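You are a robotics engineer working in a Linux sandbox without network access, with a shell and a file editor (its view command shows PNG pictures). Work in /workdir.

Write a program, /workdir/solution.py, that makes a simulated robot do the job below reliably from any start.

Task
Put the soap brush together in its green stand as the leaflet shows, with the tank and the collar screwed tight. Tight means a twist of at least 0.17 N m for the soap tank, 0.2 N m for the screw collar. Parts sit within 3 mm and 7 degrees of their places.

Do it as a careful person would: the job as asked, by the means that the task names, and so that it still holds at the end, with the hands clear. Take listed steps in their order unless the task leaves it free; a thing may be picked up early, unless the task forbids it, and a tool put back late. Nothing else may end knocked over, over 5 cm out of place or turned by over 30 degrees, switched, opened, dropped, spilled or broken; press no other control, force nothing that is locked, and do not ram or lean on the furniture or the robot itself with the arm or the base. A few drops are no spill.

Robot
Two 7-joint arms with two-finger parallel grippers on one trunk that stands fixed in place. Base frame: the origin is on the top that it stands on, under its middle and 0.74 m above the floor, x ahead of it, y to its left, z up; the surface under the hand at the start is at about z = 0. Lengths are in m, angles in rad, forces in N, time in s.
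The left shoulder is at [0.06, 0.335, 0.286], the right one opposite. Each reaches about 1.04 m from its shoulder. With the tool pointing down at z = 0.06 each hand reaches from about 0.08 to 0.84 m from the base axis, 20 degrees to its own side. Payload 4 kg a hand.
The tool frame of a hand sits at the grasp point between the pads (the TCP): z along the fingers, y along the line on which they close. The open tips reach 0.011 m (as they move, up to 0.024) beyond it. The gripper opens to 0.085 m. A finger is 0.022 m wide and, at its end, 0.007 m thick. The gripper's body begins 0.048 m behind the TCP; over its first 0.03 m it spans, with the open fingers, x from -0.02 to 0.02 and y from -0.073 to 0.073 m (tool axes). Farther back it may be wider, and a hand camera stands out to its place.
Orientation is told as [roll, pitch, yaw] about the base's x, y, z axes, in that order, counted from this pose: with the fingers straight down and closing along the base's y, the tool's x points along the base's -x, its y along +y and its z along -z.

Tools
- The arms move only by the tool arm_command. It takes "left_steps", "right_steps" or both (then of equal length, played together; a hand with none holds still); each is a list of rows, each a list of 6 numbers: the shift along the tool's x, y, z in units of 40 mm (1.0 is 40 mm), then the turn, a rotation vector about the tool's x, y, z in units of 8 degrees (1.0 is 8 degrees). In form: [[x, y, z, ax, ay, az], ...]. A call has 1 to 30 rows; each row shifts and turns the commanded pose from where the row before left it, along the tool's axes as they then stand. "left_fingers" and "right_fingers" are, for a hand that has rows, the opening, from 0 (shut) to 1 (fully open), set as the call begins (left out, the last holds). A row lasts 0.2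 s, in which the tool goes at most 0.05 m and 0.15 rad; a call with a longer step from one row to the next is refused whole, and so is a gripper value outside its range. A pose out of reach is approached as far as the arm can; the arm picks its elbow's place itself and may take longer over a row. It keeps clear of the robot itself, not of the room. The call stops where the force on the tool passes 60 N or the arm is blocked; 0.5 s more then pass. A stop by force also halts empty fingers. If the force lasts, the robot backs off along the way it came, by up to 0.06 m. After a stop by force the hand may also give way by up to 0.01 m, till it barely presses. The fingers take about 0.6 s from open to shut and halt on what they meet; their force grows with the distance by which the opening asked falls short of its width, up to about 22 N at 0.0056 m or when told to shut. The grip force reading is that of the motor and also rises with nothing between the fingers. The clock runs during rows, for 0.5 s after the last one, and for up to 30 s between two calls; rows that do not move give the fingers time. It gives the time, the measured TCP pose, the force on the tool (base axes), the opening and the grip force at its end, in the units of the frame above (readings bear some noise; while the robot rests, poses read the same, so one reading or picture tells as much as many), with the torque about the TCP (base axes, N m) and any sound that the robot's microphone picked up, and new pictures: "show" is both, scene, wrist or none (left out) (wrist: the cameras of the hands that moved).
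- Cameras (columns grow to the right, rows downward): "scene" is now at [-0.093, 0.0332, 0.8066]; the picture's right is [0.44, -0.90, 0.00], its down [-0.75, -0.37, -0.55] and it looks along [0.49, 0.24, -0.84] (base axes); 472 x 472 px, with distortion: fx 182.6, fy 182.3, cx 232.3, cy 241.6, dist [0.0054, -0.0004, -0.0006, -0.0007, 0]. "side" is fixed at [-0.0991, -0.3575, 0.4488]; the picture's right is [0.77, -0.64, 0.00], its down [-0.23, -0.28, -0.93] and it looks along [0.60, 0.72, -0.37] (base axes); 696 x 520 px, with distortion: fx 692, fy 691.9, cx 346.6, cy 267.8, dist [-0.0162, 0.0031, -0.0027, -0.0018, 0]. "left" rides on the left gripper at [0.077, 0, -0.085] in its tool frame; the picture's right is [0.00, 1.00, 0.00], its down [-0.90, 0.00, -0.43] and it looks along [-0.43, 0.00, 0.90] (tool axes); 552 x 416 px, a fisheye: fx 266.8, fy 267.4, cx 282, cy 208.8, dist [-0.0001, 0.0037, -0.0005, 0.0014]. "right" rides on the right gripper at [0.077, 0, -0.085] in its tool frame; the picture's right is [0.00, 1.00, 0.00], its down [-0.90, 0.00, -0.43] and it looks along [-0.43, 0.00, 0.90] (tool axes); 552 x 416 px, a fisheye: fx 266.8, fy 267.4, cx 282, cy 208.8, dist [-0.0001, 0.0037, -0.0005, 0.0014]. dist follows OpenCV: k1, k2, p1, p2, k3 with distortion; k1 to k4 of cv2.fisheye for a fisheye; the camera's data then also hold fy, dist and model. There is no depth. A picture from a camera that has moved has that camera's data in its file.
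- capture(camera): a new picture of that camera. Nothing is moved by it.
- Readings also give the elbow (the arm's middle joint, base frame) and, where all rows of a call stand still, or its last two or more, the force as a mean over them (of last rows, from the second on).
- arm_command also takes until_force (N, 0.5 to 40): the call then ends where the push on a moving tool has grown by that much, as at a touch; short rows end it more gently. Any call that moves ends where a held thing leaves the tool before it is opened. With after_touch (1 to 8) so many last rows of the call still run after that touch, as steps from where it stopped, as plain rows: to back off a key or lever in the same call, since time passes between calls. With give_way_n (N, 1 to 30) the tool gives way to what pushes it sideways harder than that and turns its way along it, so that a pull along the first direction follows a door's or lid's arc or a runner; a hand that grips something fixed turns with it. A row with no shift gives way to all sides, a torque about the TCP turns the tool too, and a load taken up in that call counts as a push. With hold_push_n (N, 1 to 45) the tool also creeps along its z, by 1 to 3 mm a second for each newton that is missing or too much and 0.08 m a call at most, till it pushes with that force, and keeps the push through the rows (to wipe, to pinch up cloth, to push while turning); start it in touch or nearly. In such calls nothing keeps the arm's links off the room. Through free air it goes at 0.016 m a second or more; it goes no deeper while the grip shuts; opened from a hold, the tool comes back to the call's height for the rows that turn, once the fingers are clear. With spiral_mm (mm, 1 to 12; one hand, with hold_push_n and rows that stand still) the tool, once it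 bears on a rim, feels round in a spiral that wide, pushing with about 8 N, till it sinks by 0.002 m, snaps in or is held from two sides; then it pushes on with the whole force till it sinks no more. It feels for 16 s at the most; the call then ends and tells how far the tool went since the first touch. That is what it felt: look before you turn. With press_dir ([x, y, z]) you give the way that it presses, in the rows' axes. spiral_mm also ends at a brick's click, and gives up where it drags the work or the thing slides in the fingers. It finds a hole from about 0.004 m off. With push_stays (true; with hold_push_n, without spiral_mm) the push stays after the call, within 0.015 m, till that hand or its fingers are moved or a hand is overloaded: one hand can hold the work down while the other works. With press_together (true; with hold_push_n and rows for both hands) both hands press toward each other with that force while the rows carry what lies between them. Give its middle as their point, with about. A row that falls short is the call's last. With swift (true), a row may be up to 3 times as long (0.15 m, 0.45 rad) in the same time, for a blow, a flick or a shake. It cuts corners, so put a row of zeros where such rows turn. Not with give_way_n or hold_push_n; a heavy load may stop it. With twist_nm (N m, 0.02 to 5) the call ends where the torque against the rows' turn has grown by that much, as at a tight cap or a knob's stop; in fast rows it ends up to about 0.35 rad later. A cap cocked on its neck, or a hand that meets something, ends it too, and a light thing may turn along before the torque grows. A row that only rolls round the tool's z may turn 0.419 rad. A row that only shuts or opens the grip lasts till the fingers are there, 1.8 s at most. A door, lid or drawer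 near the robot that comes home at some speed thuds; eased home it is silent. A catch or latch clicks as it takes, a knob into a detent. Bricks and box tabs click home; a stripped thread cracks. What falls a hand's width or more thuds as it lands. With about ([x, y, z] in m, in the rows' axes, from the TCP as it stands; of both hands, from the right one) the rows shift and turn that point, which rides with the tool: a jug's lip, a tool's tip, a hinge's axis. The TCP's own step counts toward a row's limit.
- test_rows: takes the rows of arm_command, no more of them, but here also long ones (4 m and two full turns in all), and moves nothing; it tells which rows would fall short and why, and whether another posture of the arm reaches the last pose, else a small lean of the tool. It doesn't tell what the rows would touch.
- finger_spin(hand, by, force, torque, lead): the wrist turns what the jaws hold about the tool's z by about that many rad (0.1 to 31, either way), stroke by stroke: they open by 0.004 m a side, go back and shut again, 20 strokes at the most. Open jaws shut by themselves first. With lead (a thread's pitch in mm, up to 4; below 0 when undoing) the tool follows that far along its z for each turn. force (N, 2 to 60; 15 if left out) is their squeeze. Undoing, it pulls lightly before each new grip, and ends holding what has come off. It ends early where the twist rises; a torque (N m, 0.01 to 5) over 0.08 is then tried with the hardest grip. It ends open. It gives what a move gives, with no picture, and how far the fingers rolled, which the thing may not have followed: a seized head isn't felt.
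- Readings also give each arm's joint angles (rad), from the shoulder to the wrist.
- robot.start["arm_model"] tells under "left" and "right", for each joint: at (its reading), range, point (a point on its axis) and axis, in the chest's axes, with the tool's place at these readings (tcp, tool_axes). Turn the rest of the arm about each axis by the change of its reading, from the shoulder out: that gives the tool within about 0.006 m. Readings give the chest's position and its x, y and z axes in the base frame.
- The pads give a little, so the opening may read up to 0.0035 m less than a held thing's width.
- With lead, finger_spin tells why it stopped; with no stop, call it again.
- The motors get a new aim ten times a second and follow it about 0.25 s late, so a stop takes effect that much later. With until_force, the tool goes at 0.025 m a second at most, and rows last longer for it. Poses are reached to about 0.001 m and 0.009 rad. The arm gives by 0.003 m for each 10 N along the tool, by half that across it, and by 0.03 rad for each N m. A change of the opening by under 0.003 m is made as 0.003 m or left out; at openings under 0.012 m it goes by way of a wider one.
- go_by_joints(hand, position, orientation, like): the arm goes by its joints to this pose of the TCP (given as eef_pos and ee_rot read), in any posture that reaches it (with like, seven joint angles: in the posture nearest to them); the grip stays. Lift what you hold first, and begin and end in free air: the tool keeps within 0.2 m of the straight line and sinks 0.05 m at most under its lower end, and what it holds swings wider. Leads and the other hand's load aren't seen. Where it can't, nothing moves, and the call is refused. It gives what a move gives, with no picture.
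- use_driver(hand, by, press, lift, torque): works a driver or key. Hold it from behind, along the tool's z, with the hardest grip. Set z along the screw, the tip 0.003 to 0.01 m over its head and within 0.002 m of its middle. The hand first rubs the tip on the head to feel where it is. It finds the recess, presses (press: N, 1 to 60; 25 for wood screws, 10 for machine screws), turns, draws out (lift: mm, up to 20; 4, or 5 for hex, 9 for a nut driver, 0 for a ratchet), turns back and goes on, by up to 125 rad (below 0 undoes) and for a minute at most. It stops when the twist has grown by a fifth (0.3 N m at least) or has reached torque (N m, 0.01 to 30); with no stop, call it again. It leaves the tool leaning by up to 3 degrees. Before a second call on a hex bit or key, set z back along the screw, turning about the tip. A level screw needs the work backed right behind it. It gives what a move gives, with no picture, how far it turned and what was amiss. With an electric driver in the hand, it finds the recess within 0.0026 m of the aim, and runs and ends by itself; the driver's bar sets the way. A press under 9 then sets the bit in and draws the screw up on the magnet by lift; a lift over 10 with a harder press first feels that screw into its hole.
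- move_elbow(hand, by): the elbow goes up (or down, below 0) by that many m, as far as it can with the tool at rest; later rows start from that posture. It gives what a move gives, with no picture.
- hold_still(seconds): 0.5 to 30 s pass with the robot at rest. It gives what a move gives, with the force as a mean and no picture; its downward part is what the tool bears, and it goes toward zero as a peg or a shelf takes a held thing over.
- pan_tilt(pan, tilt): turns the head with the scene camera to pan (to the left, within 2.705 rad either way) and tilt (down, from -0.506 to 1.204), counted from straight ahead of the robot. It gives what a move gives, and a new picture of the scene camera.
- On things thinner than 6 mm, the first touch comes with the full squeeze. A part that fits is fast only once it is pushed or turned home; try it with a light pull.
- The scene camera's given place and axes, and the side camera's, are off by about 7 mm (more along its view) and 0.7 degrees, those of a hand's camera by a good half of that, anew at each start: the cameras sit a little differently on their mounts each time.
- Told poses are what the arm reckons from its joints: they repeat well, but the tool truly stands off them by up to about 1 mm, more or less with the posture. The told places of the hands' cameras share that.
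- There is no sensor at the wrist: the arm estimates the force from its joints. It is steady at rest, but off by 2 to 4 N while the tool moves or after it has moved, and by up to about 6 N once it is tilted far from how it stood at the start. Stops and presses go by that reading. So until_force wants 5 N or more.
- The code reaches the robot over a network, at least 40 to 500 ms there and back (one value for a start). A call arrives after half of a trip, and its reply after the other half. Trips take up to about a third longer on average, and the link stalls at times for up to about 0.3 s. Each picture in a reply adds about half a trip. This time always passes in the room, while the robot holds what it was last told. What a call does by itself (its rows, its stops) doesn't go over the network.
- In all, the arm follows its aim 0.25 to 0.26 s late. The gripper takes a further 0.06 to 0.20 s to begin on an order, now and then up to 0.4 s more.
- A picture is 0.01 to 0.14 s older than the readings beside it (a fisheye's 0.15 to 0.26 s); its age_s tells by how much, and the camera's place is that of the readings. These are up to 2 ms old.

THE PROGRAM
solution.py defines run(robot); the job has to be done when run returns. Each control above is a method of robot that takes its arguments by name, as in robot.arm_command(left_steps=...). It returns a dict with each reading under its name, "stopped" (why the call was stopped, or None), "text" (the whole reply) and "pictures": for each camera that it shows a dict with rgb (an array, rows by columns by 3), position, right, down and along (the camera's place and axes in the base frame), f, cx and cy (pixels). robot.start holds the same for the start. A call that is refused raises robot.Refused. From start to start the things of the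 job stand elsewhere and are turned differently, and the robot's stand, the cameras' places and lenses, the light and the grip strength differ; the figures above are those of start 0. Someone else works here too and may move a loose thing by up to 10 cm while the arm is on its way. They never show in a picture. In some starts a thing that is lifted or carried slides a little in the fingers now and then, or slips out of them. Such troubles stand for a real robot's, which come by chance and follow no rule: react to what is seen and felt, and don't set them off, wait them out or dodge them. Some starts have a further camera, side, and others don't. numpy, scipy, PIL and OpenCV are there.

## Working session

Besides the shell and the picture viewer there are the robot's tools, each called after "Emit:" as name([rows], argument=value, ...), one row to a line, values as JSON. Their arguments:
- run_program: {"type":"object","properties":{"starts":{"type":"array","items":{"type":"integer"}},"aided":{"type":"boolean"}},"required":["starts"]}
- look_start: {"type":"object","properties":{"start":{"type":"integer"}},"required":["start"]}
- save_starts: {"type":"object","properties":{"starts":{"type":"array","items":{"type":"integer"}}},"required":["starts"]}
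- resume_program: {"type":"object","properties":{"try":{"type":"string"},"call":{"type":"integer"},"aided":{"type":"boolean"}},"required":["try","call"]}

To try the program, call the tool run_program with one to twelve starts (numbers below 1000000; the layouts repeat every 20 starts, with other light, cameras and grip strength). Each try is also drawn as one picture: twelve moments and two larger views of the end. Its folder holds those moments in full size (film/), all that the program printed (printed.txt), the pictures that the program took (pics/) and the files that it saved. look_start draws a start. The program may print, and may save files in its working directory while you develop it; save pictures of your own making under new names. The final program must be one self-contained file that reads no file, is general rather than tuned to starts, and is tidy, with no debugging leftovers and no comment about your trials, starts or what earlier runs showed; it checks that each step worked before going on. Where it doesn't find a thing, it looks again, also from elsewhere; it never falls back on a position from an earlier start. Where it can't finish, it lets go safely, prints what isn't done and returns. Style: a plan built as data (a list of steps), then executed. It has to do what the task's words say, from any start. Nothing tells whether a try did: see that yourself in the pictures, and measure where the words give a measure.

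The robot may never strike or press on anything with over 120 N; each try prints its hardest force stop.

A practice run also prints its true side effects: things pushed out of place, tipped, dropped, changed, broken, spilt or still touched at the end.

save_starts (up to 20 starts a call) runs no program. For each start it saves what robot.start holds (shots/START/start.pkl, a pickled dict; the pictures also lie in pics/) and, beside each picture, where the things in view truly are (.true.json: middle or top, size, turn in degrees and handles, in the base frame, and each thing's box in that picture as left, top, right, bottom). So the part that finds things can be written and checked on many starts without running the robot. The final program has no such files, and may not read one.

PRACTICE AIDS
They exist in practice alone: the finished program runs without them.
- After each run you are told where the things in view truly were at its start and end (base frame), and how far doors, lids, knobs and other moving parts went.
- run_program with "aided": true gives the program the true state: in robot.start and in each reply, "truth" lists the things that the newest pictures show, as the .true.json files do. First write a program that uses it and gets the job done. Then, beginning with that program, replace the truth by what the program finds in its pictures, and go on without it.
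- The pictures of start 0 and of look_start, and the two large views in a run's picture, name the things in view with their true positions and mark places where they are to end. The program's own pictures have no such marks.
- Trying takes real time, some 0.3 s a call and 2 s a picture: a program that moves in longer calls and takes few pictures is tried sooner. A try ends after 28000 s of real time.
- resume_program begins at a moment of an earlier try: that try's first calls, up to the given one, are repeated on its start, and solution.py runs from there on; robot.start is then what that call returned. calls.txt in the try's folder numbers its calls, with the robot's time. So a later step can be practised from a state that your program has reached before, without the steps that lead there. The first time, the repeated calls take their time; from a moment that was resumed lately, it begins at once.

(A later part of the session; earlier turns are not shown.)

View /workdir/runs/038_start114/film.png

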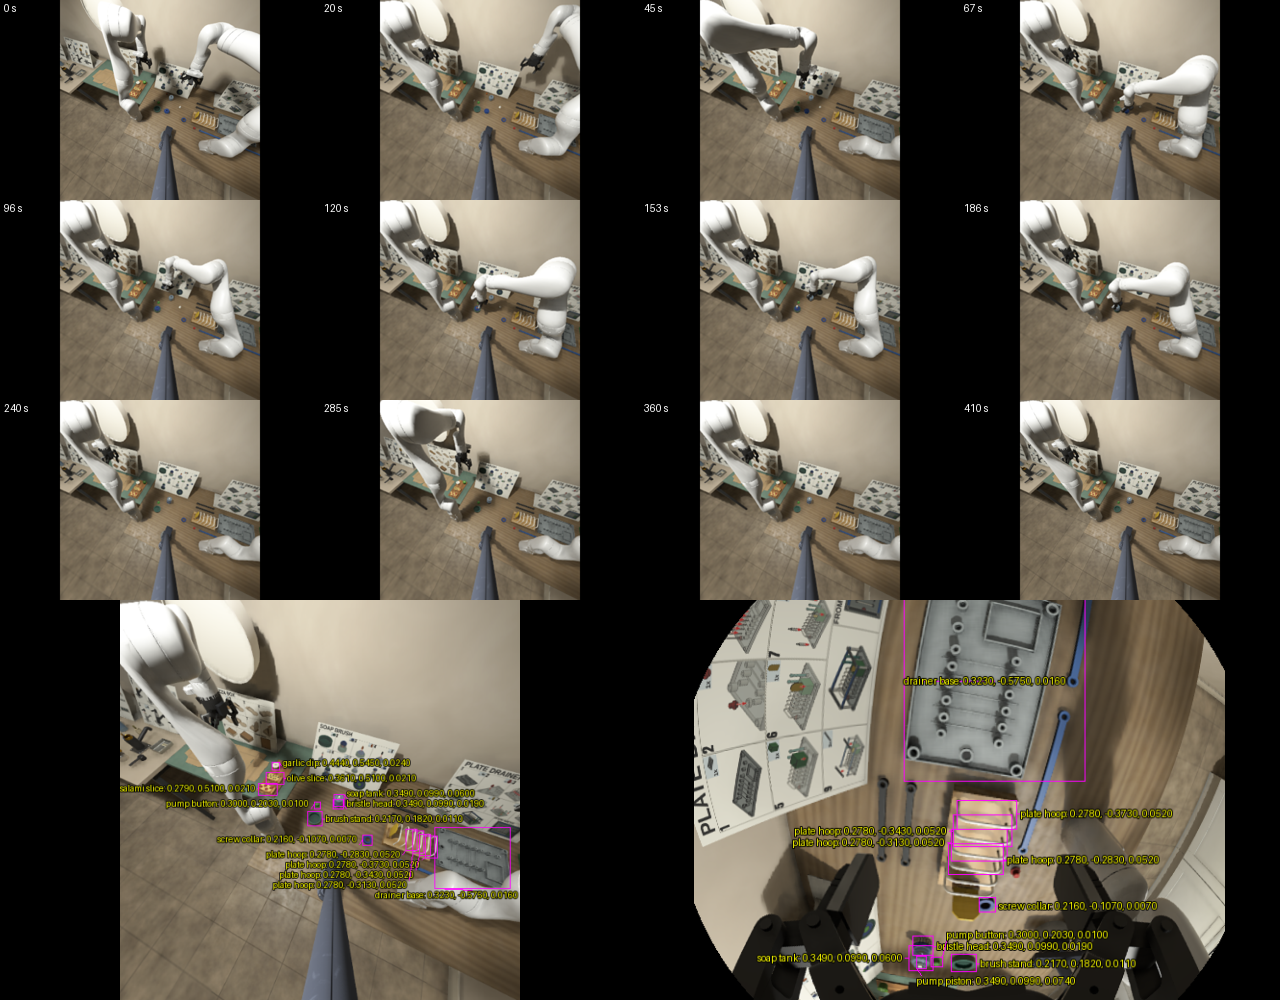

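```bash
cd /workdir && awk '/== pick soap tank/{f=1} /== find/{if(f)exit} f' runs/038_start114/log.txt | cut -c1-330
```

```text
== pick soap tank
92 t147 arm r 2 fingers=0.913 216.9 182.4 165.5 r 0.0 0.003 -1.571 F -0.6 0.1 0.1 Tz 0.07 w 0.0775 0.1 q3 -0.169   
93 t148 go_ r 0  402.2 92.4 132.6 r 0.0 0.0 -2.093 F -1.0 -0.6 -0.7 Tz 0.02 w 0.0775 0.0 q3 -0.04   
94 PIC right pick soap tank wall 205 
  # check_loose [ 0.4 -0.   0. ]
95 t150 arm r 3 fingers=0.913 402.4 92.6 85.1 r -0.002 0.0 -2.094 F -1.4 -1.8 -0.5 Tz 0.01 w 0.0775 0.1 q3 -0.017   
96 PIC right pick soap tank wall 207 
  # check_loose [0.5 0.1 0. ]
97 t153 arm r 3 force=8 fingers=0.772 402.6 92.0 40.7 r -0.002 -0.002 -2.094 F -1.7 -0.4 -0.7 Tz 0.03 w 0.0655 0.0 q3 -0.019   
98 t155 arm r 2 fingers=0 402.6 92.1 40.7 r -0.002 0.0 -2.094 F -1.7 0.0 -0.7 Tz 0.05 w 0.052 19.7 q3 -0.019   
99 t156 arm r 2  402.3 92.2 116.3 r -0.002 0.0 -2.094 F -2.6 -0.8 -1.3 Tz 0.08 w 0.052 19.8 q3 -0.026   tank(402,92,98,-11,0)
== insert soap tank
100 t159 arm r 12  206.3 142.4 164.1 r 0.002 0.004 -1.831 F 0.4 -2.0 -1.1 Tz 0.08 w 0.052 20.2 q3 -0.12   tank(206,142,146,4,1)
101 PIC right insert soap tank wall 219 
  # misfit 1.044
  # fit_stacked bristle head [-1.4  0.2  0. ] 0.86 0.83
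102 t160 arm r 2  216.3 182.1 146.4 r 0.0 0.004 -1.831 F -1.2 -0.6 -1.6 Tz 0.04 w 0.052 19.7 q3 -0.089   tank(216,182,128,4,1)
103 t166 arm r 28 force=6 216.1 182.4 84.8 r 0.0 0.004 -1.831 F -0.3 0.4 -0.7 Tz 0.1 w 0.052 19.8 q3 -0.087 STOP in row 28 (right hand): force  head(216,182,25,-161,0) valve(216,182,47,-1,0) spring(215,182,63,159,0) piston(215,181,80,-76,0) tank(216,182,66,4,0)
104 t168 arm r 8  216.5 182.8 84.7 r -0.002 0.002 -1.831 F -0.8 -0.5 2.6 Tz 0.09 w 0.052 19.8 q3 -0.087   piston(215,182,80,-76,0)
105 t169 arm r 1  217.0 181.7 85.0 r 0.002 0.0 -1.831 F -0.2 0.6 -2.7 Tz 0.04 w 0.052 19.5 q3 -0.086   head(217,181,25,-161,1) valve(216,181,47,-1,1) spring(216,181,63,159,1) piston(215,181,80,-76,1) tank(217,181,66,4,1)
106 t170 arm r 4 force=6 217.2 182.1 84.9 r 0.002 0.0 -1.831 F -0.4 -0.4 -1.0 Tz 0.05 w 0.052 19.6 q3 -0.086 STOP in row 4 (right hand): force  valve(217,181,47,-1,1) piston(216,181,80,-76,1) tank(217,182,66,4,1)
107 t172 arm r 8  217.2 182.5 84.6 r 0.0 0.002 -1.831 F -0.6 -0.7 2.2 Tz 0.1 w 0.052 20.0 q3 -0.089   head(217,182,25,-161,0) valve(217,182,47,-1,0) spring(216,182,63,159,0) piston(216,181,80,-76,0)
108 t173 arm r 1  216.2 182.1 85.2 r 0.003 0.002 -1.831 F -0.4 0.8 -3.0 Tz 0.09 w 0.052 19.8 q3 -0.086   head(216,181,25,-161,1) valve(216,181,47,-1,1) spring(215,181,63,159,1) piston(215,181,80,-76,1) tank(216,182,67,4,1)
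109 t174 arm r 4 force=6 216.6 182.3 85.0 r 0.003 0.002 -1.833 F -0.7 0.1 -1.4 Tz 0.07 w 0.052 19.6 q3 -0.087 STOP in row 4 (right hand): force  head(217,181,25,-161,1) tank(216,182,66,4,1)
110 t177 arm r 8  216.8 182.4 84.5 r -0.002 0.002 -1.831 F -1.2 -1.1 3.2 Tz 0.05 w 0.052 19.5 q3 -0.091   head(217,181,25,-161,0) valve(216,181,47,-1,0) spring(216,181,63,159,0) piston(216,181,80,-76,0) tank(217,182,66,4,0)
111 t178 arm r 1  216.7 182.1 86.2 r 0.003 0.0 -1.831 F -0.5 -0.3 -1.4 Tz -0.07 w 0.052 19.8 q3 -0.089   head(217,181,27,-161,1) valve(216,181,48,-1,1) spring(216,181,65,159,1) piston(215,181,82,-76,1) tank(217,182,68,4,1)
112 t179 arm r 4 force=6 217.2 182.3 84.8 r 0.002 0.0 -1.831 F -0.4 -1.3 -0.2 Tz -0.07 w 0.052 20.5 q3 -0.089 STOP in row 4 (right hand): force  head(217,181,25,-161,1) valve(217,181,47,-1,1) spring(216,182,63,159,1) piston(216,181,80,-76,1) tank(217,182,66,4,1)
113 t181 arm r 8  217.4 182.0 84.4 r 0.002 -0.002 -1.832 F 0.6 -2.6 3.1 Tz 0.02 w 0.0515 19.6 q3 -0.091   head(217,181,25,-161,0) valve(217,181,47,-1,0) spring(216,181,63,159,0) piston(216,181,80,-76,0) tank(217,181,66,3,0)
114 t182 arm r 1  216.0 182.3 85.8 r 0.003 0.002 -1.831 F 0.1 -1.1 -1.7 Tz -0.05 w 0.0515 19.5 q3 -0.091   head(216,182,27,-161,0) valve(216,182,48,-1,0) spring(215,182,65,159,0) piston(215,181,82,-76,0) tank(216,182,68,3,0)
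115 t183 arm r 4 force=6 216.4 182.4 84.6 r 0.002 0.002 -1.832 F 0.2 -1.1 -0.6 Tz 0.05 w 0.0515 20.0 q3 -0.091 STOP in row 4 (right hand): force  head(216,182,25,-162,0) valve(216,182,47,-1,0) spring(215,182,63,159,0) piston(215,181,80,-76,0) tank(216,182,66,3,0)
116 t185 arm r 8  217.3 182.7 84.2 r 0.002 0.002 -1.832 F -0.9 -0.8 3.0 Tz 0.03 w 0.0515 20.4 q3 -0.093   head(217,183,25,-163,0) valve(217,182,47,-3,0) spring(216,182,63,157,0) piston(216,182,80,-78,0) tank(217,183,66,3,0)
117 t186 arm r 1  216.2 182.0 85.1 r 0.002 0.0 -1.831 F -1.3 -0.9 -1.2 Tz -0.01 w 0.0515 19.1 q3 -0.093   head(216,182,26,-163,0) valve(216,181,47,-3,0) spring(215,181,64,157,0) piston(215,181,81,-78,0) tank(216,182,67,3,0)
118 t188 arm r 4 force=6 216.7 182.5 84.5 r 0.002 0.002 -1.831 F -1.3 -1.1 -0.7 Tz 0.01 w 0.0515 20.0 q3 -0.094 STOP in row 4 (right hand): force  head(217,182,25,-163,0) valve(216,182,47,-3,0) spring(215,182,63,157,0) piston(215,181,80,-78,0) tank(216,182,66,3,0)
PRINT Setback: the soap tank does not go down into its seat.
== let_go 
119 t188 arm r 1  216.7 182.6 84.5 r 0.002 0.0 -1.831 F -1.4 -1.0 -0.2 Tz 0.0 w 0.0515 19.7 q3 -0.094   
120 t192 arm r 3 force=20 216.6 182.9 170.6 r 0.002 0.002 -1.831 F -1.2 -0.6 -2.4 Tz 0.04 w 0.0515 19.7 q3 -0.11   head(216,182,111,-163,0) valve(216,182,133,-3,0) spring(215,182,149,157,0) piston(215,181,166,-78,0) tank(216,182,152,3,0)
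== set_down 
121 t196 arm r 8  350.0 100.0 100.5 r -0.002 -0.002 -2.095 F -1.4 -1.5 -0.7 Tz 0.04 w 0.0515 19.3 q3 -0.049   head(349,100,41,-178,0) valve(349,100,63,-18,0) spring(348,100,79,142,0) piston(348,99,96,-93,0) tank(350,100,82,-12,0)
122 t197 arm r 1  351.4 101.9 67.7 r 0.0 0.005 -2.093 F -1.5 -3.5 12.2 Tz 0.28 w 0.0513 19.2 q3 -0.047   head(351,101,19,-180,0) valve(351,101,41,-23,1) spring(351,101,57,137,1) piston(351,102,74,-99,1) tank(351,101,60,-18,0)
123 t198 arm r 10 force=6 350.8 100.7 67.3 r 0.001 0.003 -2.093 F -1.0 -1.9 -1.6 Tz 0.03 w 0.0508 18.2 q3 -0.047 STOP in row 3 (right hand): force  head(350,99,21,180,0) valve(350,99,42,-23,0) spring(349,99,59,137,0) piston(350,100,76,-99,0) tank(350,99,62,-19,0)
124 t199 arm r 13 force=6 350.3 100.1 65.6 r 0.001 0.003 -2.093 F -1.3 -1.8 0.0 Tz -0.05 w 0.0508 18.5 q3 -0.047 STOP in row 4 (right hand): force  head(349,98,19,180,0) valve(350,98,41,-23,0) spring(349,98,57,137,0) piston(349,99,74,-99,0) tank(349,99,60,-19,0)
125 t201 arm r 12 force=6 350.1 100.2 65.5 r 0.001 0.003 -2.093 F -1.4 -1.5 0.0 Tz -0.08 w 0.0508 18.0 q3 -0.047 STOP in row 4 (right hand): force  head(349,99,19,180,0) valve(349,98,41,-23,0)
== release 
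126 t202 arm r 2 fingers=0.786 350.1 100.2 65.5 r 0.001 0.003 -2.093 F -1.2 -1.6 -0.9 Tz -0.1 w 0.0672 0.1 q3 -0.047   
127 t203 arm r 3  349.6 99.4 147.7 r 0.001 0.003 -2.094 F -1.8 0.1 -1.8 Tz -0.04 w 0.0676 0.1 q3 -0.059   
== seek soap tank
128 t206 go_ r 0  349.4 100.1 106.8 r 0.0 -0.004 -2.875 F -1.5 -2.4 0.0 Tz 0.12 w 0.0672 0.2 q3 0.007   
129 PIC right seek soap tank wall 295 
130 t213 go_ r 0  350.5 99.6 107.0 r 0.002 -0.004 -0.789 F -0.5 -0.8 -1.3 Tz 0.12 w 0.0672 0.0 q3 -0.037   
131 PIC right seek soap tank wall 300 
  # judge_fallen soap tank [ -0.4  -4.  -34. ] l90 h-99 0.20
  # search_near None
PRINT Setback: the soap tank is not where it was set down.
== let_go 
132 t215 arm r 2 fingers=0.955 350.5 99.6 106.9 r 0.0 -0.004 -0.789 F -0.4 -0.9 -1.5 Tz 0.12 w 0.0812 0.0 q3 -0.037   
133 t218 arm r 2 force=20 351.2 99.8 170.4 r 0.002 -0.004 -0.789 F -1.9 -0.8 -0.6 Tz 0.02 w 0.0817 0.0 q3 -0.051   
134 t220 go_ r 0  351.9 100.1 280.9 r 0.007 -0.002 -0.789 F -1.4 -0.8 -1.6 Tz 0.07 w 0.0817 0.0 q3 -0.072   
135 t222 go_ r 0  462.0 -121.0 312.3 r 0.007 0.002 -2.035 F -2.6 -0.6 -1.1 Tz 0.06 w 0.0812 0.0 q3 -0.047   
136 t225 go_ r 0  441.8 -334.9 332.5 r 0.005 -0.004 2.993 F -1.1 -1.8 0.0 Tz 0.0 w 0.0812 0.0 q3 0.016   
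137 t228 go_ r 0  329.7 -480.6 339.8 r 0.002 -0.004 1.738 F -0.8 -1.0 0.4 Tz -0.02 w 0.0812 0.0 q3 0.091   
```

```bash
cd /workdir && awk '/^7[0-9] /{f=1} f' runs/038_start108/log.txt | grep -v " go_ .*q3 [-0-9.]* *$" | cut -c1-300 | head -90
```

```text
70 PIC left find  wall 159 
73 PIC left find  wall 165 
  # fit_stacked stand [-0.6 -0.9  0. ] 0.69 0.67
  # fit_stacked stand [ 0.7 -1.   0. ] 0.66 0.89
  # fit_stacked stand [-0.3  0.3  0. ] 0.64 0.83
  # fit_stacked stand [ 0.5 -0.7  0. ] 0.74 0.75
== review_stack 
80 PIC right review_stack  wall 179 
  # fit_stacked stand [ 0.4 -0.9  0. ] 0.62 0.59
  # sight stand[ 0.4 -0.9  0. ] tank[-0.5  0.7  0. ] button[-0.  -0.2  0.2] collar[-0.1  0.9  0. ] valve[ 0.1 -0.3 -0.7] spring[ 0.5 -1.6  0. ] piston[-0.2  0.4 -0.2]
== seek bristle head
87 PIC left seek bristle head wall 198 
89 PIC left seek bristle head wall 205 
  # judge_fallen bristle head [ 0.5 -0.   0. ] l0 h0 0.60
  # judge_fallen bristle head [-19.4  91.1   0. ] l180 h-8 0.11
  # judge_fallen bristle head [56.1 92.3  0. ] l180 h3 0.12
  # judge_fallen bristle head [44.7 91.6  0. ] l180 h-2 0.12
  # search_near [ 0.5 -0.   0. ] l0 h0
  # choose_grasp ('right', 0.009, 0.35, 0.52, 1.05)
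== pick bristle head
92 t191 arm r 2 fingers=0.934 329.7 -480.1 339.9 r -0.002 0.0 1.742 F 0.1 1.0 2.1 Tz 0.15 w 0.0792 0.0 q3 0.188   
99 PIC right pick bristle head wall 229 
  # check_loose [0.1 0.4 0. ]
100 t203 arm r 3 fingers=0.934 306.0 408.9 68.6 r 0.0 0.353 -2.618 F 0.0 0.5 1.1 Tz 0.32 w 0.0792 0.1 q3 0.002   
101 PIC right pick bristle head wall 232 
  # check_loose [ 0.  -0.3  0. ]
102 t205 arm r 2 force=8 fingers=0.793 305.9 408.0 40.4 r 0.0 0.353 -2.618 F 0.7 0.3 2.2 Tz 0.31 w 0.0672 0.1 q3 0.007   
103 t207 arm r 2 fingers=0 305.9 408.3 40.6 r -0.004 0.352 -2.618 F 0.6 0.3 2.0 Tz 0.39 w 0.0536 43.1 q3 0.007   head(313,412,19,-177,0)
104 t208 arm r 2  305.8 407.6 114.9 r -0.002 0.352 -2.618 F 1.2 -1.5 0.5 Tz 0.38 w 0.0536 43.7 q3 0.0   head(312,411,94,-177,0)
== insert bristle head
105 t211 go_ r 0  318.6 340.2 398.5 r -0.284 0.546 -2.669 F 1.0 0.2 -0.6 Tz 0.57 w 0.0536 43.5 q3 -0.019   head(326,351,380,-174,18)
106 t212 go_ r 0  234.4 234.0 389.8 r -0.092 0.494 -2.32 F 0.5 1.5 1.0 Tz 0.29 w 0.0536 43.5 q3 0.003   head(240,243,370,-158,9)
107 t214 go_ r 0  139.8 166.9 339.9 r 0.0 0.351 -2.089 F 0.4 1.5 3.0 Tz 0.23 w 0.0536 43.6 q3 -0.024   head(144,173,318,-147,0)
108 t215 go_ r 0  157.0 184.7 249.5 r 0.04 0.359 -2.114 F 2.4 0.0 -2.4 Tz 0.47 w 0.0 25.4 q3 -0.005 STOP (right hand): the held thing left the tool ['heard: thud'] head(163,213,28,-77,170)
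PRINT Setback: the right arm was stopped (right hand): the held thing left the tool; the commanded pose is now the measured one.
== let_go 
== find 
113 t226 arm r 2 fingers=1 329.6 -479.9 340.0 r 0.002 0.004 1.742 F 0.2 1.1 3.5 Tz -0.02 w 0.0851 0.1 q3 0.295   
116 PIC left find  wall 259 
119 PIC left find  wall 264 
122 PIC right find  wall 272 
124 PIC right find  wall 276 
126 PIC right find  wall 279 
128 PIC right find  wall 283 
131 PIC right find  wall 288 
135 PIC left find  wall 293 
138 PIC left find  wall 296 
141 PIC left find  wall 302 
  # fit_stacked stand [-0.6 -0.4  0. ] 0.53 0.19
  # fit_stacked stand [ 0.1 -0.4  0. ] 0.46 0.31
  # fit_stacked stand [-0.4  0.8  0. ] 0.48 0.26
  # fit_stacked stand [ 0.4 -3.   0. ] 0.50 0.27
  # fit_stacked stand [-0.6 -0.4  0. ] 0.53 0.19
  # fit_stacked stand [ 0.1 -0.4  0. ] 0.46 0.31
  # fit_stacked stand [-0.4  0.8  0. ] 0.48 0.26
  # fit_stacked stand [ 0.4 -3.   0. ] 0.50 0.27
PRINT Setback: the stand is nowhere to be seen.
== let_go 
== find 
146 PIC left find  wall 312 
149 PIC left find  wall 317 
152 PIC right find  wall 325 
154 PIC right find  wall 330 
156 PIC right find  wall 334 
158 PIC right find  wall 338 
161 PIC right find  wall 343 
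165 PIC left find  wall 349 
169 PIC left find  wall 355 
172 PIC left find  wall 361 
  # fit_stacked stand [-0.2 -0.4  0. ] 0.50 0.20
  # fit_stacked stand [-1.  -0.6  0. ] 0.45 0.31
  # fit_stacked stand [-0.1  1.2  0. ] 0.48 0.26
  # fit_stacked stand [ 0.4 -2.3  0. ] 0.50 0.26
  # fit_stacked stand [-0.2 -0.4  0. ] 0.50 0.20
  # fit_stacked stand [-1.  -0.6  0. ] 0.45 0.31
  # fit_stacked stand [-0.1  1.2  0. ] 0.48 0.26
  # fit_stacked stand [ 0.4 -2.3  0. ] 0.50 0.26
PRINT Setback: the stand is nowhere to be seen.
== let_go 
== find 
177 PIC left find  wall 372 
180 PIC left find  wall 377 
183 PIC right find  wall 385 
185 PIC right find  wall 390 
187 PIC right find  wall 394 
189 PIC right find  wall 398 
192 PIC right find  wall 404 
196 PIC left find  wall 409 
200 PIC left find  wall 414 
203 PIC left find  wall 421 
```

```bash
cd /workdir && cat runs/038_start107/log.txt | grep -v " go_ .*q3 [-0-9.]* *$" | grep -v "PIC.* find *wall [0-9]* *$" | awk '/^4[5-9] /{f=1} f' | cut -c1-260 | head -150
```

```text
46 PIC left pick soap valve wall 95 
  # check_loose [-0.1  1.2 -0.7]
47 t76 arm l 3 fingers=0.469 321.6 285.8 61.0 r 0.002 -0.005 2.356 F -0.1 1.6 0.0 Tz 0.04 w 0.0396 0.0 q3 -0.01   
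48 PIC left pick soap valve wall 98 
  # check_loose [ 0.1  0.2 -0.7]
49 t78 arm l 2 force=8 fingers=0.328 321.4 285.4 35.2 r 0.004 -0.005 2.358 F -0.1 -1.4 0.3 Tz 0.13 w 0.0276 0.1 q3 -0.007   
50 t79 arm l 2 fingers=0 322.6 285.3 35.5 r -0.004 0.0 2.358 F -0.4 -1.5 -0.2 Tz 0.14 w 0.014 21.8 q3 -0.003   valve(323,285,13,-150,1)
51 t80 arm l 2  321.8 285.4 110.3 r -0.002 0.0 2.356 F -1.1 -0.7 -0.1 Tz -0.12 w 0.014 21.9 q3 -0.024   valve(322,285,88,-150,0)
== insert soap valve
52 t82 arm l 16  292.7 184.2 110.5 r -0.005 0.0 1.969 F 0.4 -0.2 -1.3 Tz -0.04 w 0.0 18.0 q3 -0.164 STOP in row 7 (left hand): the held thing left the tool  valve(301,207,13,-164,0)
PRINT Setback: the left hand fell short of its aim (stopped in row 7 (left hand): the held thing left the tool; the commanded pose is now the measured one).
== let_go 
53 t83 arm l 2 fingers=0.165 292.5 183.8 110.4 r -0.005 0.0 1.969 F -0.2 -0.4 -1.4 Tz -0.06 w 0.014 0.1 q3 -0.164   
54 t86 arm l 2 force=20 292.5 183.4 170.0 r -0.005 0.002 1.969 F -0.9 0.2 0.5 Tz -0.15 w 0.014 0.1 q3 -0.19   
== find 
57 t92 arm l 2 fingers=1 329.5 639.9 339.6 r 0.002 0.0 -1.738 F -0.4 -0.7 1.3 Tz -0.04 w 0.0852 0.0 q3 0.023   
  # fit_stacked bristle head [-0.7 -0.7  0. ] 0.81 0.93
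  # fit_stacked bristle head [-0.1 -0.4  0. ] 0.84 0.87
  # fit_stacked bristle head [0.6 0.  0. ] 0.82 0.82
  # fit_stacked bristle head [0.4 1.  0. ] 0.79 0.80
== review_stack 
88 PIC left review_stack  wall 170 
  # fit_stacked bristle head [ 0.5 -0.1  0. ] 0.76 0.93
  # fit_stacked soap valve [-152.2 -191.5   33.2] 0.42 0.00
  # sight stand[ 0.5 -0.1  0. ] head[ 0.5 -0.1  0. ] tank[ 0.3 -0.2  0. ] button[-0.3  0.6  0.2] collar[-0.4  0.3  0. ] spring[-0.7  0.7  0. ] piston[ 0.  -0.4 -0.2]
== seek soap valve
91 PIC left seek soap valve wall 178 
93 PIC left seek soap valve wall 184 
  # judge_fallen soap valve [-0.4  0.2 -0.7] l0 h0 0.67
  # search_near [-0.4  0.2 -0.7] l0 h0
  # choose_grasp ('left', 0.017, 0.0, 6.02, 5.24)
== pick soap valve
94 t163 arm l 2 fingers=0.469 299.9 208.1 79.4 r 0.003 -0.003 -3.138 F 0.4 -0.8 -0.2 Tz 0.07 w 0.0396 0.1 q3 0.01   
96 PIC left pick soap valve wall 189 
  # check_loose [-0.4  0.3 -0.7]
97 t166 arm l 3 fingers=0.469 300.8 207.6 60.5 r 0.0 0.002 2.879 F 0.7 -1.0 -0.8 Tz 0.01 w 0.0396 0.1 q3 -0.007   
98 PIC left pick soap valve wall 191 
  # check_loose [ 0.3  0.7 -0.7]
99 t168 arm l 2 force=8 fingers=0.328 301.3 207.5 35.4 r 0.0 0.002 2.879 F 0.8 -1.2 0.0 Tz 0.13 w 0.0276 0.1 q3 -0.005   
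100 t169 arm l 2 fingers=0 301.4 207.6 35.3 r 0.0 0.002 2.878 F 0.2 -1.4 0.0 Tz 0.09 w 0.014 22.4 q3 -0.005   valve(301,208,13,-164,1)
101 t170 arm l 2  300.7 207.6 111.0 r 0.002 0.004 2.878 F -0.6 -0.2 -1.3 Tz -0.16 w 0.014 22.2 q3 -0.014   valve(301,208,89,-164,1)
== insert soap valve
102 t173 arm l 12  131.6 53.2 109.9 r 0.0 0.002 2.094 F 1.0 0.6 0.3 Tz -0.07 w 0.014 22.4 q3 -0.29   valve(131,53,87,151,1)
103 PIC left insert soap valve wall 199 
  # misfit 1.0
  # fit_stacked bristle head [-0.3  0.1  0. ] 0.76 0.89
104 t174 arm l 2  150.9 17.8 91.0 r 0.002 0.002 2.096 F 0.2 -0.6 -0.3 Tz 0.06 w 0.014 21.2 q3 -0.26   valve(151,18,69,151,1)
105 t177 arm l 10 force=6 151.0 17.9 68.6 r 0.002 0.003 2.096 F 0.0 0.4 4.4 Tz 0.05 w 0.014 22.1 q3 -0.227   head(152,18,25,16,0) valve(151,18,46,151,1)
== release 
106 t179 arm l 2 fingers=0.353 151.0 18.2 68.7 r 0.002 0.002 2.096 F 0.8 -0.2 -0.9 Tz 0.04 w 0.03 0.1 q3 -0.227   valve(151,19,47,151,0)
107 t180 arm l 2  151.0 18.0 139.5 r 0.001 0.005 2.095 F 0.6 -1.2 0.1 Tz -0.21 w 0.03 0.0 q3 -0.311   
108 PIC left release  wall 207 
  # fit_stacked bristle head [-0.6  2.5  0. ] 0.81 0.68
  # fit_stacked soap valve [-0.3  0.6 -0.8] 0.74 0.63
  # fit_stacked bristle head [-0.9  2.4  0. ] 0.86 0.68
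  # choose_grasp ('left', 0.016, 0.0, 3.4, 2.62)
== pick pump spring
109 t181 arm l 2 fingers=0.458 150.9 18.0 139.0 r 0.002 0.002 2.096 F 0.5 -1.0 0.3 Tz -0.17 w 0.0392 0.1 q3 -0.309   
111 PIC left pick pump spring wall 216 
  # check_loose [ 0.8 -0.1  0. ]
112 t191 arm l 3 fingers=0.458 448.7 138.2 61.9 r 0.002 0.0 0.264 F -1.1 0.5 -0.1 Tz 0.06 w 0.0392 0.1 q3 -0.024   
113 PIC left pick pump spring wall 218 
  # check_loose [ 1.1 -0.4  0. ]
114 t194 arm l 2 force=8 fingers=0.316 449.3 137.6 36.3 r 0.002 0.0 0.264 F -0.8 -0.7 0.0 Tz 0.08 w 0.0272 0.1 q3 -0.009   
115 t195 arm l 2 fingers=0 449.3 137.6 36.4 r 0.002 0.0 0.264 F -0.7 -0.6 0.1 Tz 0.08 w 0.0136 22.0 q3 -0.009   
116 t196 arm l 2  448.5 137.4 111.9 r 0.002 0.001 0.264 F 0.5 -1.4 -0.3 Tz -0.11 w 0.0136 21.8 q3 -0.007   spring(447,137,89,-73,0)
== insert pump spring
117 t201 arm l 18  186.3 0.4 125.6 r 0.002 0.003 -0.522 F -0.3 0.1 0.4 Tz 0.0 w 0.0136 21.8 q3 -0.264   spring(185,1,102,-118,0)
118 PIC left insert pump spring wall 231 
  # misfit 1.0
  # fit_stacked bristle head [0.  0.1 0. ] 0.89 0.84
119 t202 arm l 2  152.6 17.9 107.6 r 0.002 0.002 -0.522 F -0.6 -0.1 0.2 Tz -0.04 w 0.0136 21.7 q3 -0.265   spring(152,19,84,-118,0)
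120 t204 arm l 10 force=6 152.7 18.1 86.3 r 0.002 0.005 -0.52 F -1.3 1.6 0.7 Tz 0.04 w 0.0136 21.4 q3 -0.25 STOP in row 10 (left hand): force  valve(151,18,46,151,0) spring(152,19,63,-118,0)
== release 
121 t206 arm l 2 fingers=0.348 152.7 18.1 86.2 r 0.002 0.005 -0.52 F -1.5 1.9 -0.8 Tz 0.06 w 0.03 0.1 q3 -0.25   valve(151,18,47,151,0) spring(151,19,63,-118,0)
122 t207 arm l 2  152.0 18.2 157.6 r 0.0 0.003 -0.52 F -0.1 -0.6 -1.1 Tz -0.07 w 0.03 0.0 q3 -0.332   
123 PIC left release  wall 239 
  # fit_stacked bristle head [-0.6  0.9  0. ] 0.74 0.82
  # fit_stacked pump spring [ 0.9 -0.6  0. ] 0.67 0.68
  # fit_stacked bristle head [-0.6  0.9  0. ] 0.75 0.82
  # choose_grasp ('left', 0.017, 0.0, 4.71, 3.67)
== pick pump piston
124 t208 arm l 2 fingers=0.531 152.2 18.2 157.2 r 0.002 0.003 -0.52 F -0.1 -0.6 -0.7 Tz -0.07 w 0.0448 0.1 q3 -0.332   
127 PIC left pick pump piston wall 245 
  # check_loose [ 0.6  0.1 -0.2]
128 t214 arm l 3 fingers=0.531 360.3 258.1 64.1 r 0.002 -0.002 1.573 F 0.9 -0.9 -0.2 Tz 0.1 w 0.0448 0.0 q3 0.014   piston(390,292,14,-86,0)
129 PIC left pick pump piston wall 247 piston(399,302,14,-86,1)
  # check_loose [-36.1 -40.9  -0.2]
130 t215 arm l 1  362.9 261.2 64.1 r 0.0 0.0 1.573 F 0.5 -1.1 -0.9 Tz -0.03 w 0.0448 0.0 q3 0.012   piston(424,331,14,-86,0)
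131 t217 arm l 2 force=8 fingers=0.389 362.9 261.3 26.4 r 0.002 0.0 1.573 F -0.1 0.2 -0.8 Tz 0.15 w 0.0328 0.0 q3 0.005   
132 t219 arm l 2 fingers=0 362.9 261.3 26.4 r 0.002 0.0 1.573 F -0.3 0.2 -0.8 Tz 0.13 w 0.0 17.9 q3 0.005   
133 t220 arm l 4 fingers=0 362.9 261.3 26.4 r 0.002 0.0 1.573 F -0.4 -0.2 -0.8 Tz 0.13 w 0.0 17.9 q3 0.005   
PRINT Setback: the fingers did not close on the pump piston.
== let_go 
134 t222 arm l 2 fingers=0.165 362.9 261.3 26.3 r 0.002 0.0 1.573 F 0.0 -0.1 -0.4 Tz 0.12 w 0.014 0.0 q3 0.005   
135 t228 arm l 4 force=20 363.1 260.9 170.0 r 0.0 0.0 1.573 F -0.4 0.0 -0.5 Tz -0.25 w 0.014 0.0 q3 -0.012   
== find 
138 t236 arm l 2 fingers=1 330.2 640.3 340.1 r -0.004 0.002 -1.743 F -1.5 0.0 -1.4 Tz 0.06 w 0.0848 0.1 q3 0.007   
  # fit_stacked bristle head [-1.6 -0.5  0. ] 0.74 0.85
  # fit_stacked bristle head [-0.4 -0.9  0. ] 0.78 0.76
  # fit_stacked bristle head [-0.9  0.2  0. ] 0.74 0.72
  # fit_stacked bristle head [-1.5  0.7  0. ] 0.71 0.70
== review_stack 
170 PIC left review_stack  wall 321 
  # fit_stacked bristle head [-0.5 -0.1  0. ] 0.70 0.77
  # fit_stacked pump piston [-277.2 -316.6   65.9] 0.40 0.36
  # fit_stacked pump spring [ 0.4 -0.5  0. ] 0.72 0.55
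  # sight stand[ 0.5 -0.1  0. ] head[-0.5 -0.1  0. ] valve[ 0.5 -0.1 -0.8] spring[ 0.5 -1.1  0. ] tank[ 0.3 -0.5  0. ] button[-0.5  0.7  0.2] collar[-0.4  0.4  0. ]
== seek pump piston
173 PIC left seek pump piston wall 329 
175 PIC left seek pump piston wall 336 
  # judge_fallen pump piston [ 0.5  0.7 -0.2] l0 h0 0.54
  # judge_fallen pump piston [ 75.  -72.2  -5.1] l105 h15 0.11
  # judge_fallen pump piston [ 75.  -72.2  -5.1] l105 h15 0.11
  # judge_fallen pump piston [66.3 62.3 -5.1] l105 h88 0.06
  # search_near [ 0.5  0.7 -0.2] l0 h0
  # choose_grasp ('left', 0.017, 0.0, 0.52, 5.5)
== pick pump piston
176 t310 arm l 2 fingers=0.531 424.3 332.2 82.6 r 0.002 -0.002 -2.62 F -0.2 0.4 1.3 Tz -0.04 w 0.0448 0.0 q3 0.021   
178 PIC left pick pump piston wall 342 
  # check_loose [ 0.3 -0.2 -0.2]
179 t312 arm l 3 fingers=0.531 424.6 331.4 63.6 r 0.0 -0.003 -2.62 F 0.7 -0.2 0.2 Tz 0.25 w 0.0448 0.1 q3 0.002   
180 PIC left pick pump piston wall 344 
  # check_loose [ 0.2  0.5 -0.2]
181 t315 arm l 2 force=8 fingers=0.389 423.6 331.3 26.0 r 0.002 -0.003 -2.62 F 0.5 -0.1 -0.3 Tz 0.29 w 0.0328 0.1 q3 0.002   
182 t316 arm l 2 fingers=0 424.2 331.5 26.3 r 0.002 -0.003 -2.62 F 0.3 0.1 -0.4 Tz 0.21 w 0.0192 21.8 q3 0.002   piston(424,332,15,-86,1)
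183 t317 arm l 2  423.9 331.0 102.0 r 0.002 -0.002 -2.622 F 0.1 0.0 -0.6 Tz -0.2 w 0.0192 22.1 q3 0.007   piston(424,331,90,-86,1)
== insert pump piston
184 t323 arm l 26  123.0 46.4 132.8 r 0.0 -0.003 2.358 F 0.7 -0.2 1.1 Tz 0.14 w 0.0192 21.9 q3 -0.445   piston(123,46,121,-161,1)
185 PIC left insert pump piston wall 357 
  # misfit 1.0
  # fit_stacked bristle head [-0.9  0.6  0. ] 0.78 0.73
186 t324 arm l 2  152.0 19.1 114.3 r 0.002 -0.005 2.36 F 0.8 0.1 0.6 Tz 0.09 w 0.0192 21.5 q3 -0.403   piston(152,19,103,-161,1)
187 t328 arm l 11 force=6 151.4 18.8 92.0 r 0.0 -0.003 2.358 F -0.5 -0.2 1.8 Tz 0.19 w 0.0192 22.1 q3 -0.389 STOP in row 11 (left hand): force  head(151,18,25,16,0) valve(151,18,46,151,0) spring(152,19,63,-118,1) piston(152,19,80,-161,1)
== release 
188 t329 arm l 2 fingers=0.414 151.4 18.8 91.9 r 0.0 -0.003 2.358 F -0.7 -0.3 0.6 Tz 0.19 w 0.0356 0.1 q3 -0.389   valve(151,18,47,151,0) spring(151,19,63,-118,0) piston(151,18,80,-161,0)
189 t330 arm l 2  151.6 18.9 165.4 r 0.002 0.0 2.358 F -1.0 -0.9 0.2 Tz -0.1 w 0.0356 0.2 q3 -0.48   
190 PIC left release  wall 366 
  # fit_stacked bristle head [0.8 2.1 0. ] 0.69 0.63
  # fit_stacked pump piston [-0.3  1.9 -0.1] 0.59 0.34
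PRINT Setback: the pump piston is not seen in its place.
== let_go 
191 t331 arm l 2 fingers=0.584 151.3 18.8 165.2 r 0.0 -0.003 2.36 F -1.7 -0.4 0.3 Tz -0.1 w 0.0496 0.1 q3 -0.48   
192 t332 arm l 1 force=20 150.9 19.0 169.8 r 0.002 -0.001 2.36 F -0.9 -0.1 1.0 Tz -0.14 w 0.0496 0.0 q3 -0.483   
== find 
196 t340 arm l 2 fingers=1 330.4 640.1 339.6 r 0.002 0.003 -1.744 F -0.5 -0.6 0.8 Tz 0.05 w 0.0852 0.1 q3 0.026   
  # fit_stacked bristle head [-0.6 -0.8  0. ] 0.69 0.82
  # fit_stacked bristle head [ 0.1 -0.4  0. ] 0.64 0.71
  # fit_stacked bristle head [0.  0.3 0. ] 0.65 0.68
  # fit_stacked bristle head [ 7.6 -4.2  0. ] 0.58 0.55
```

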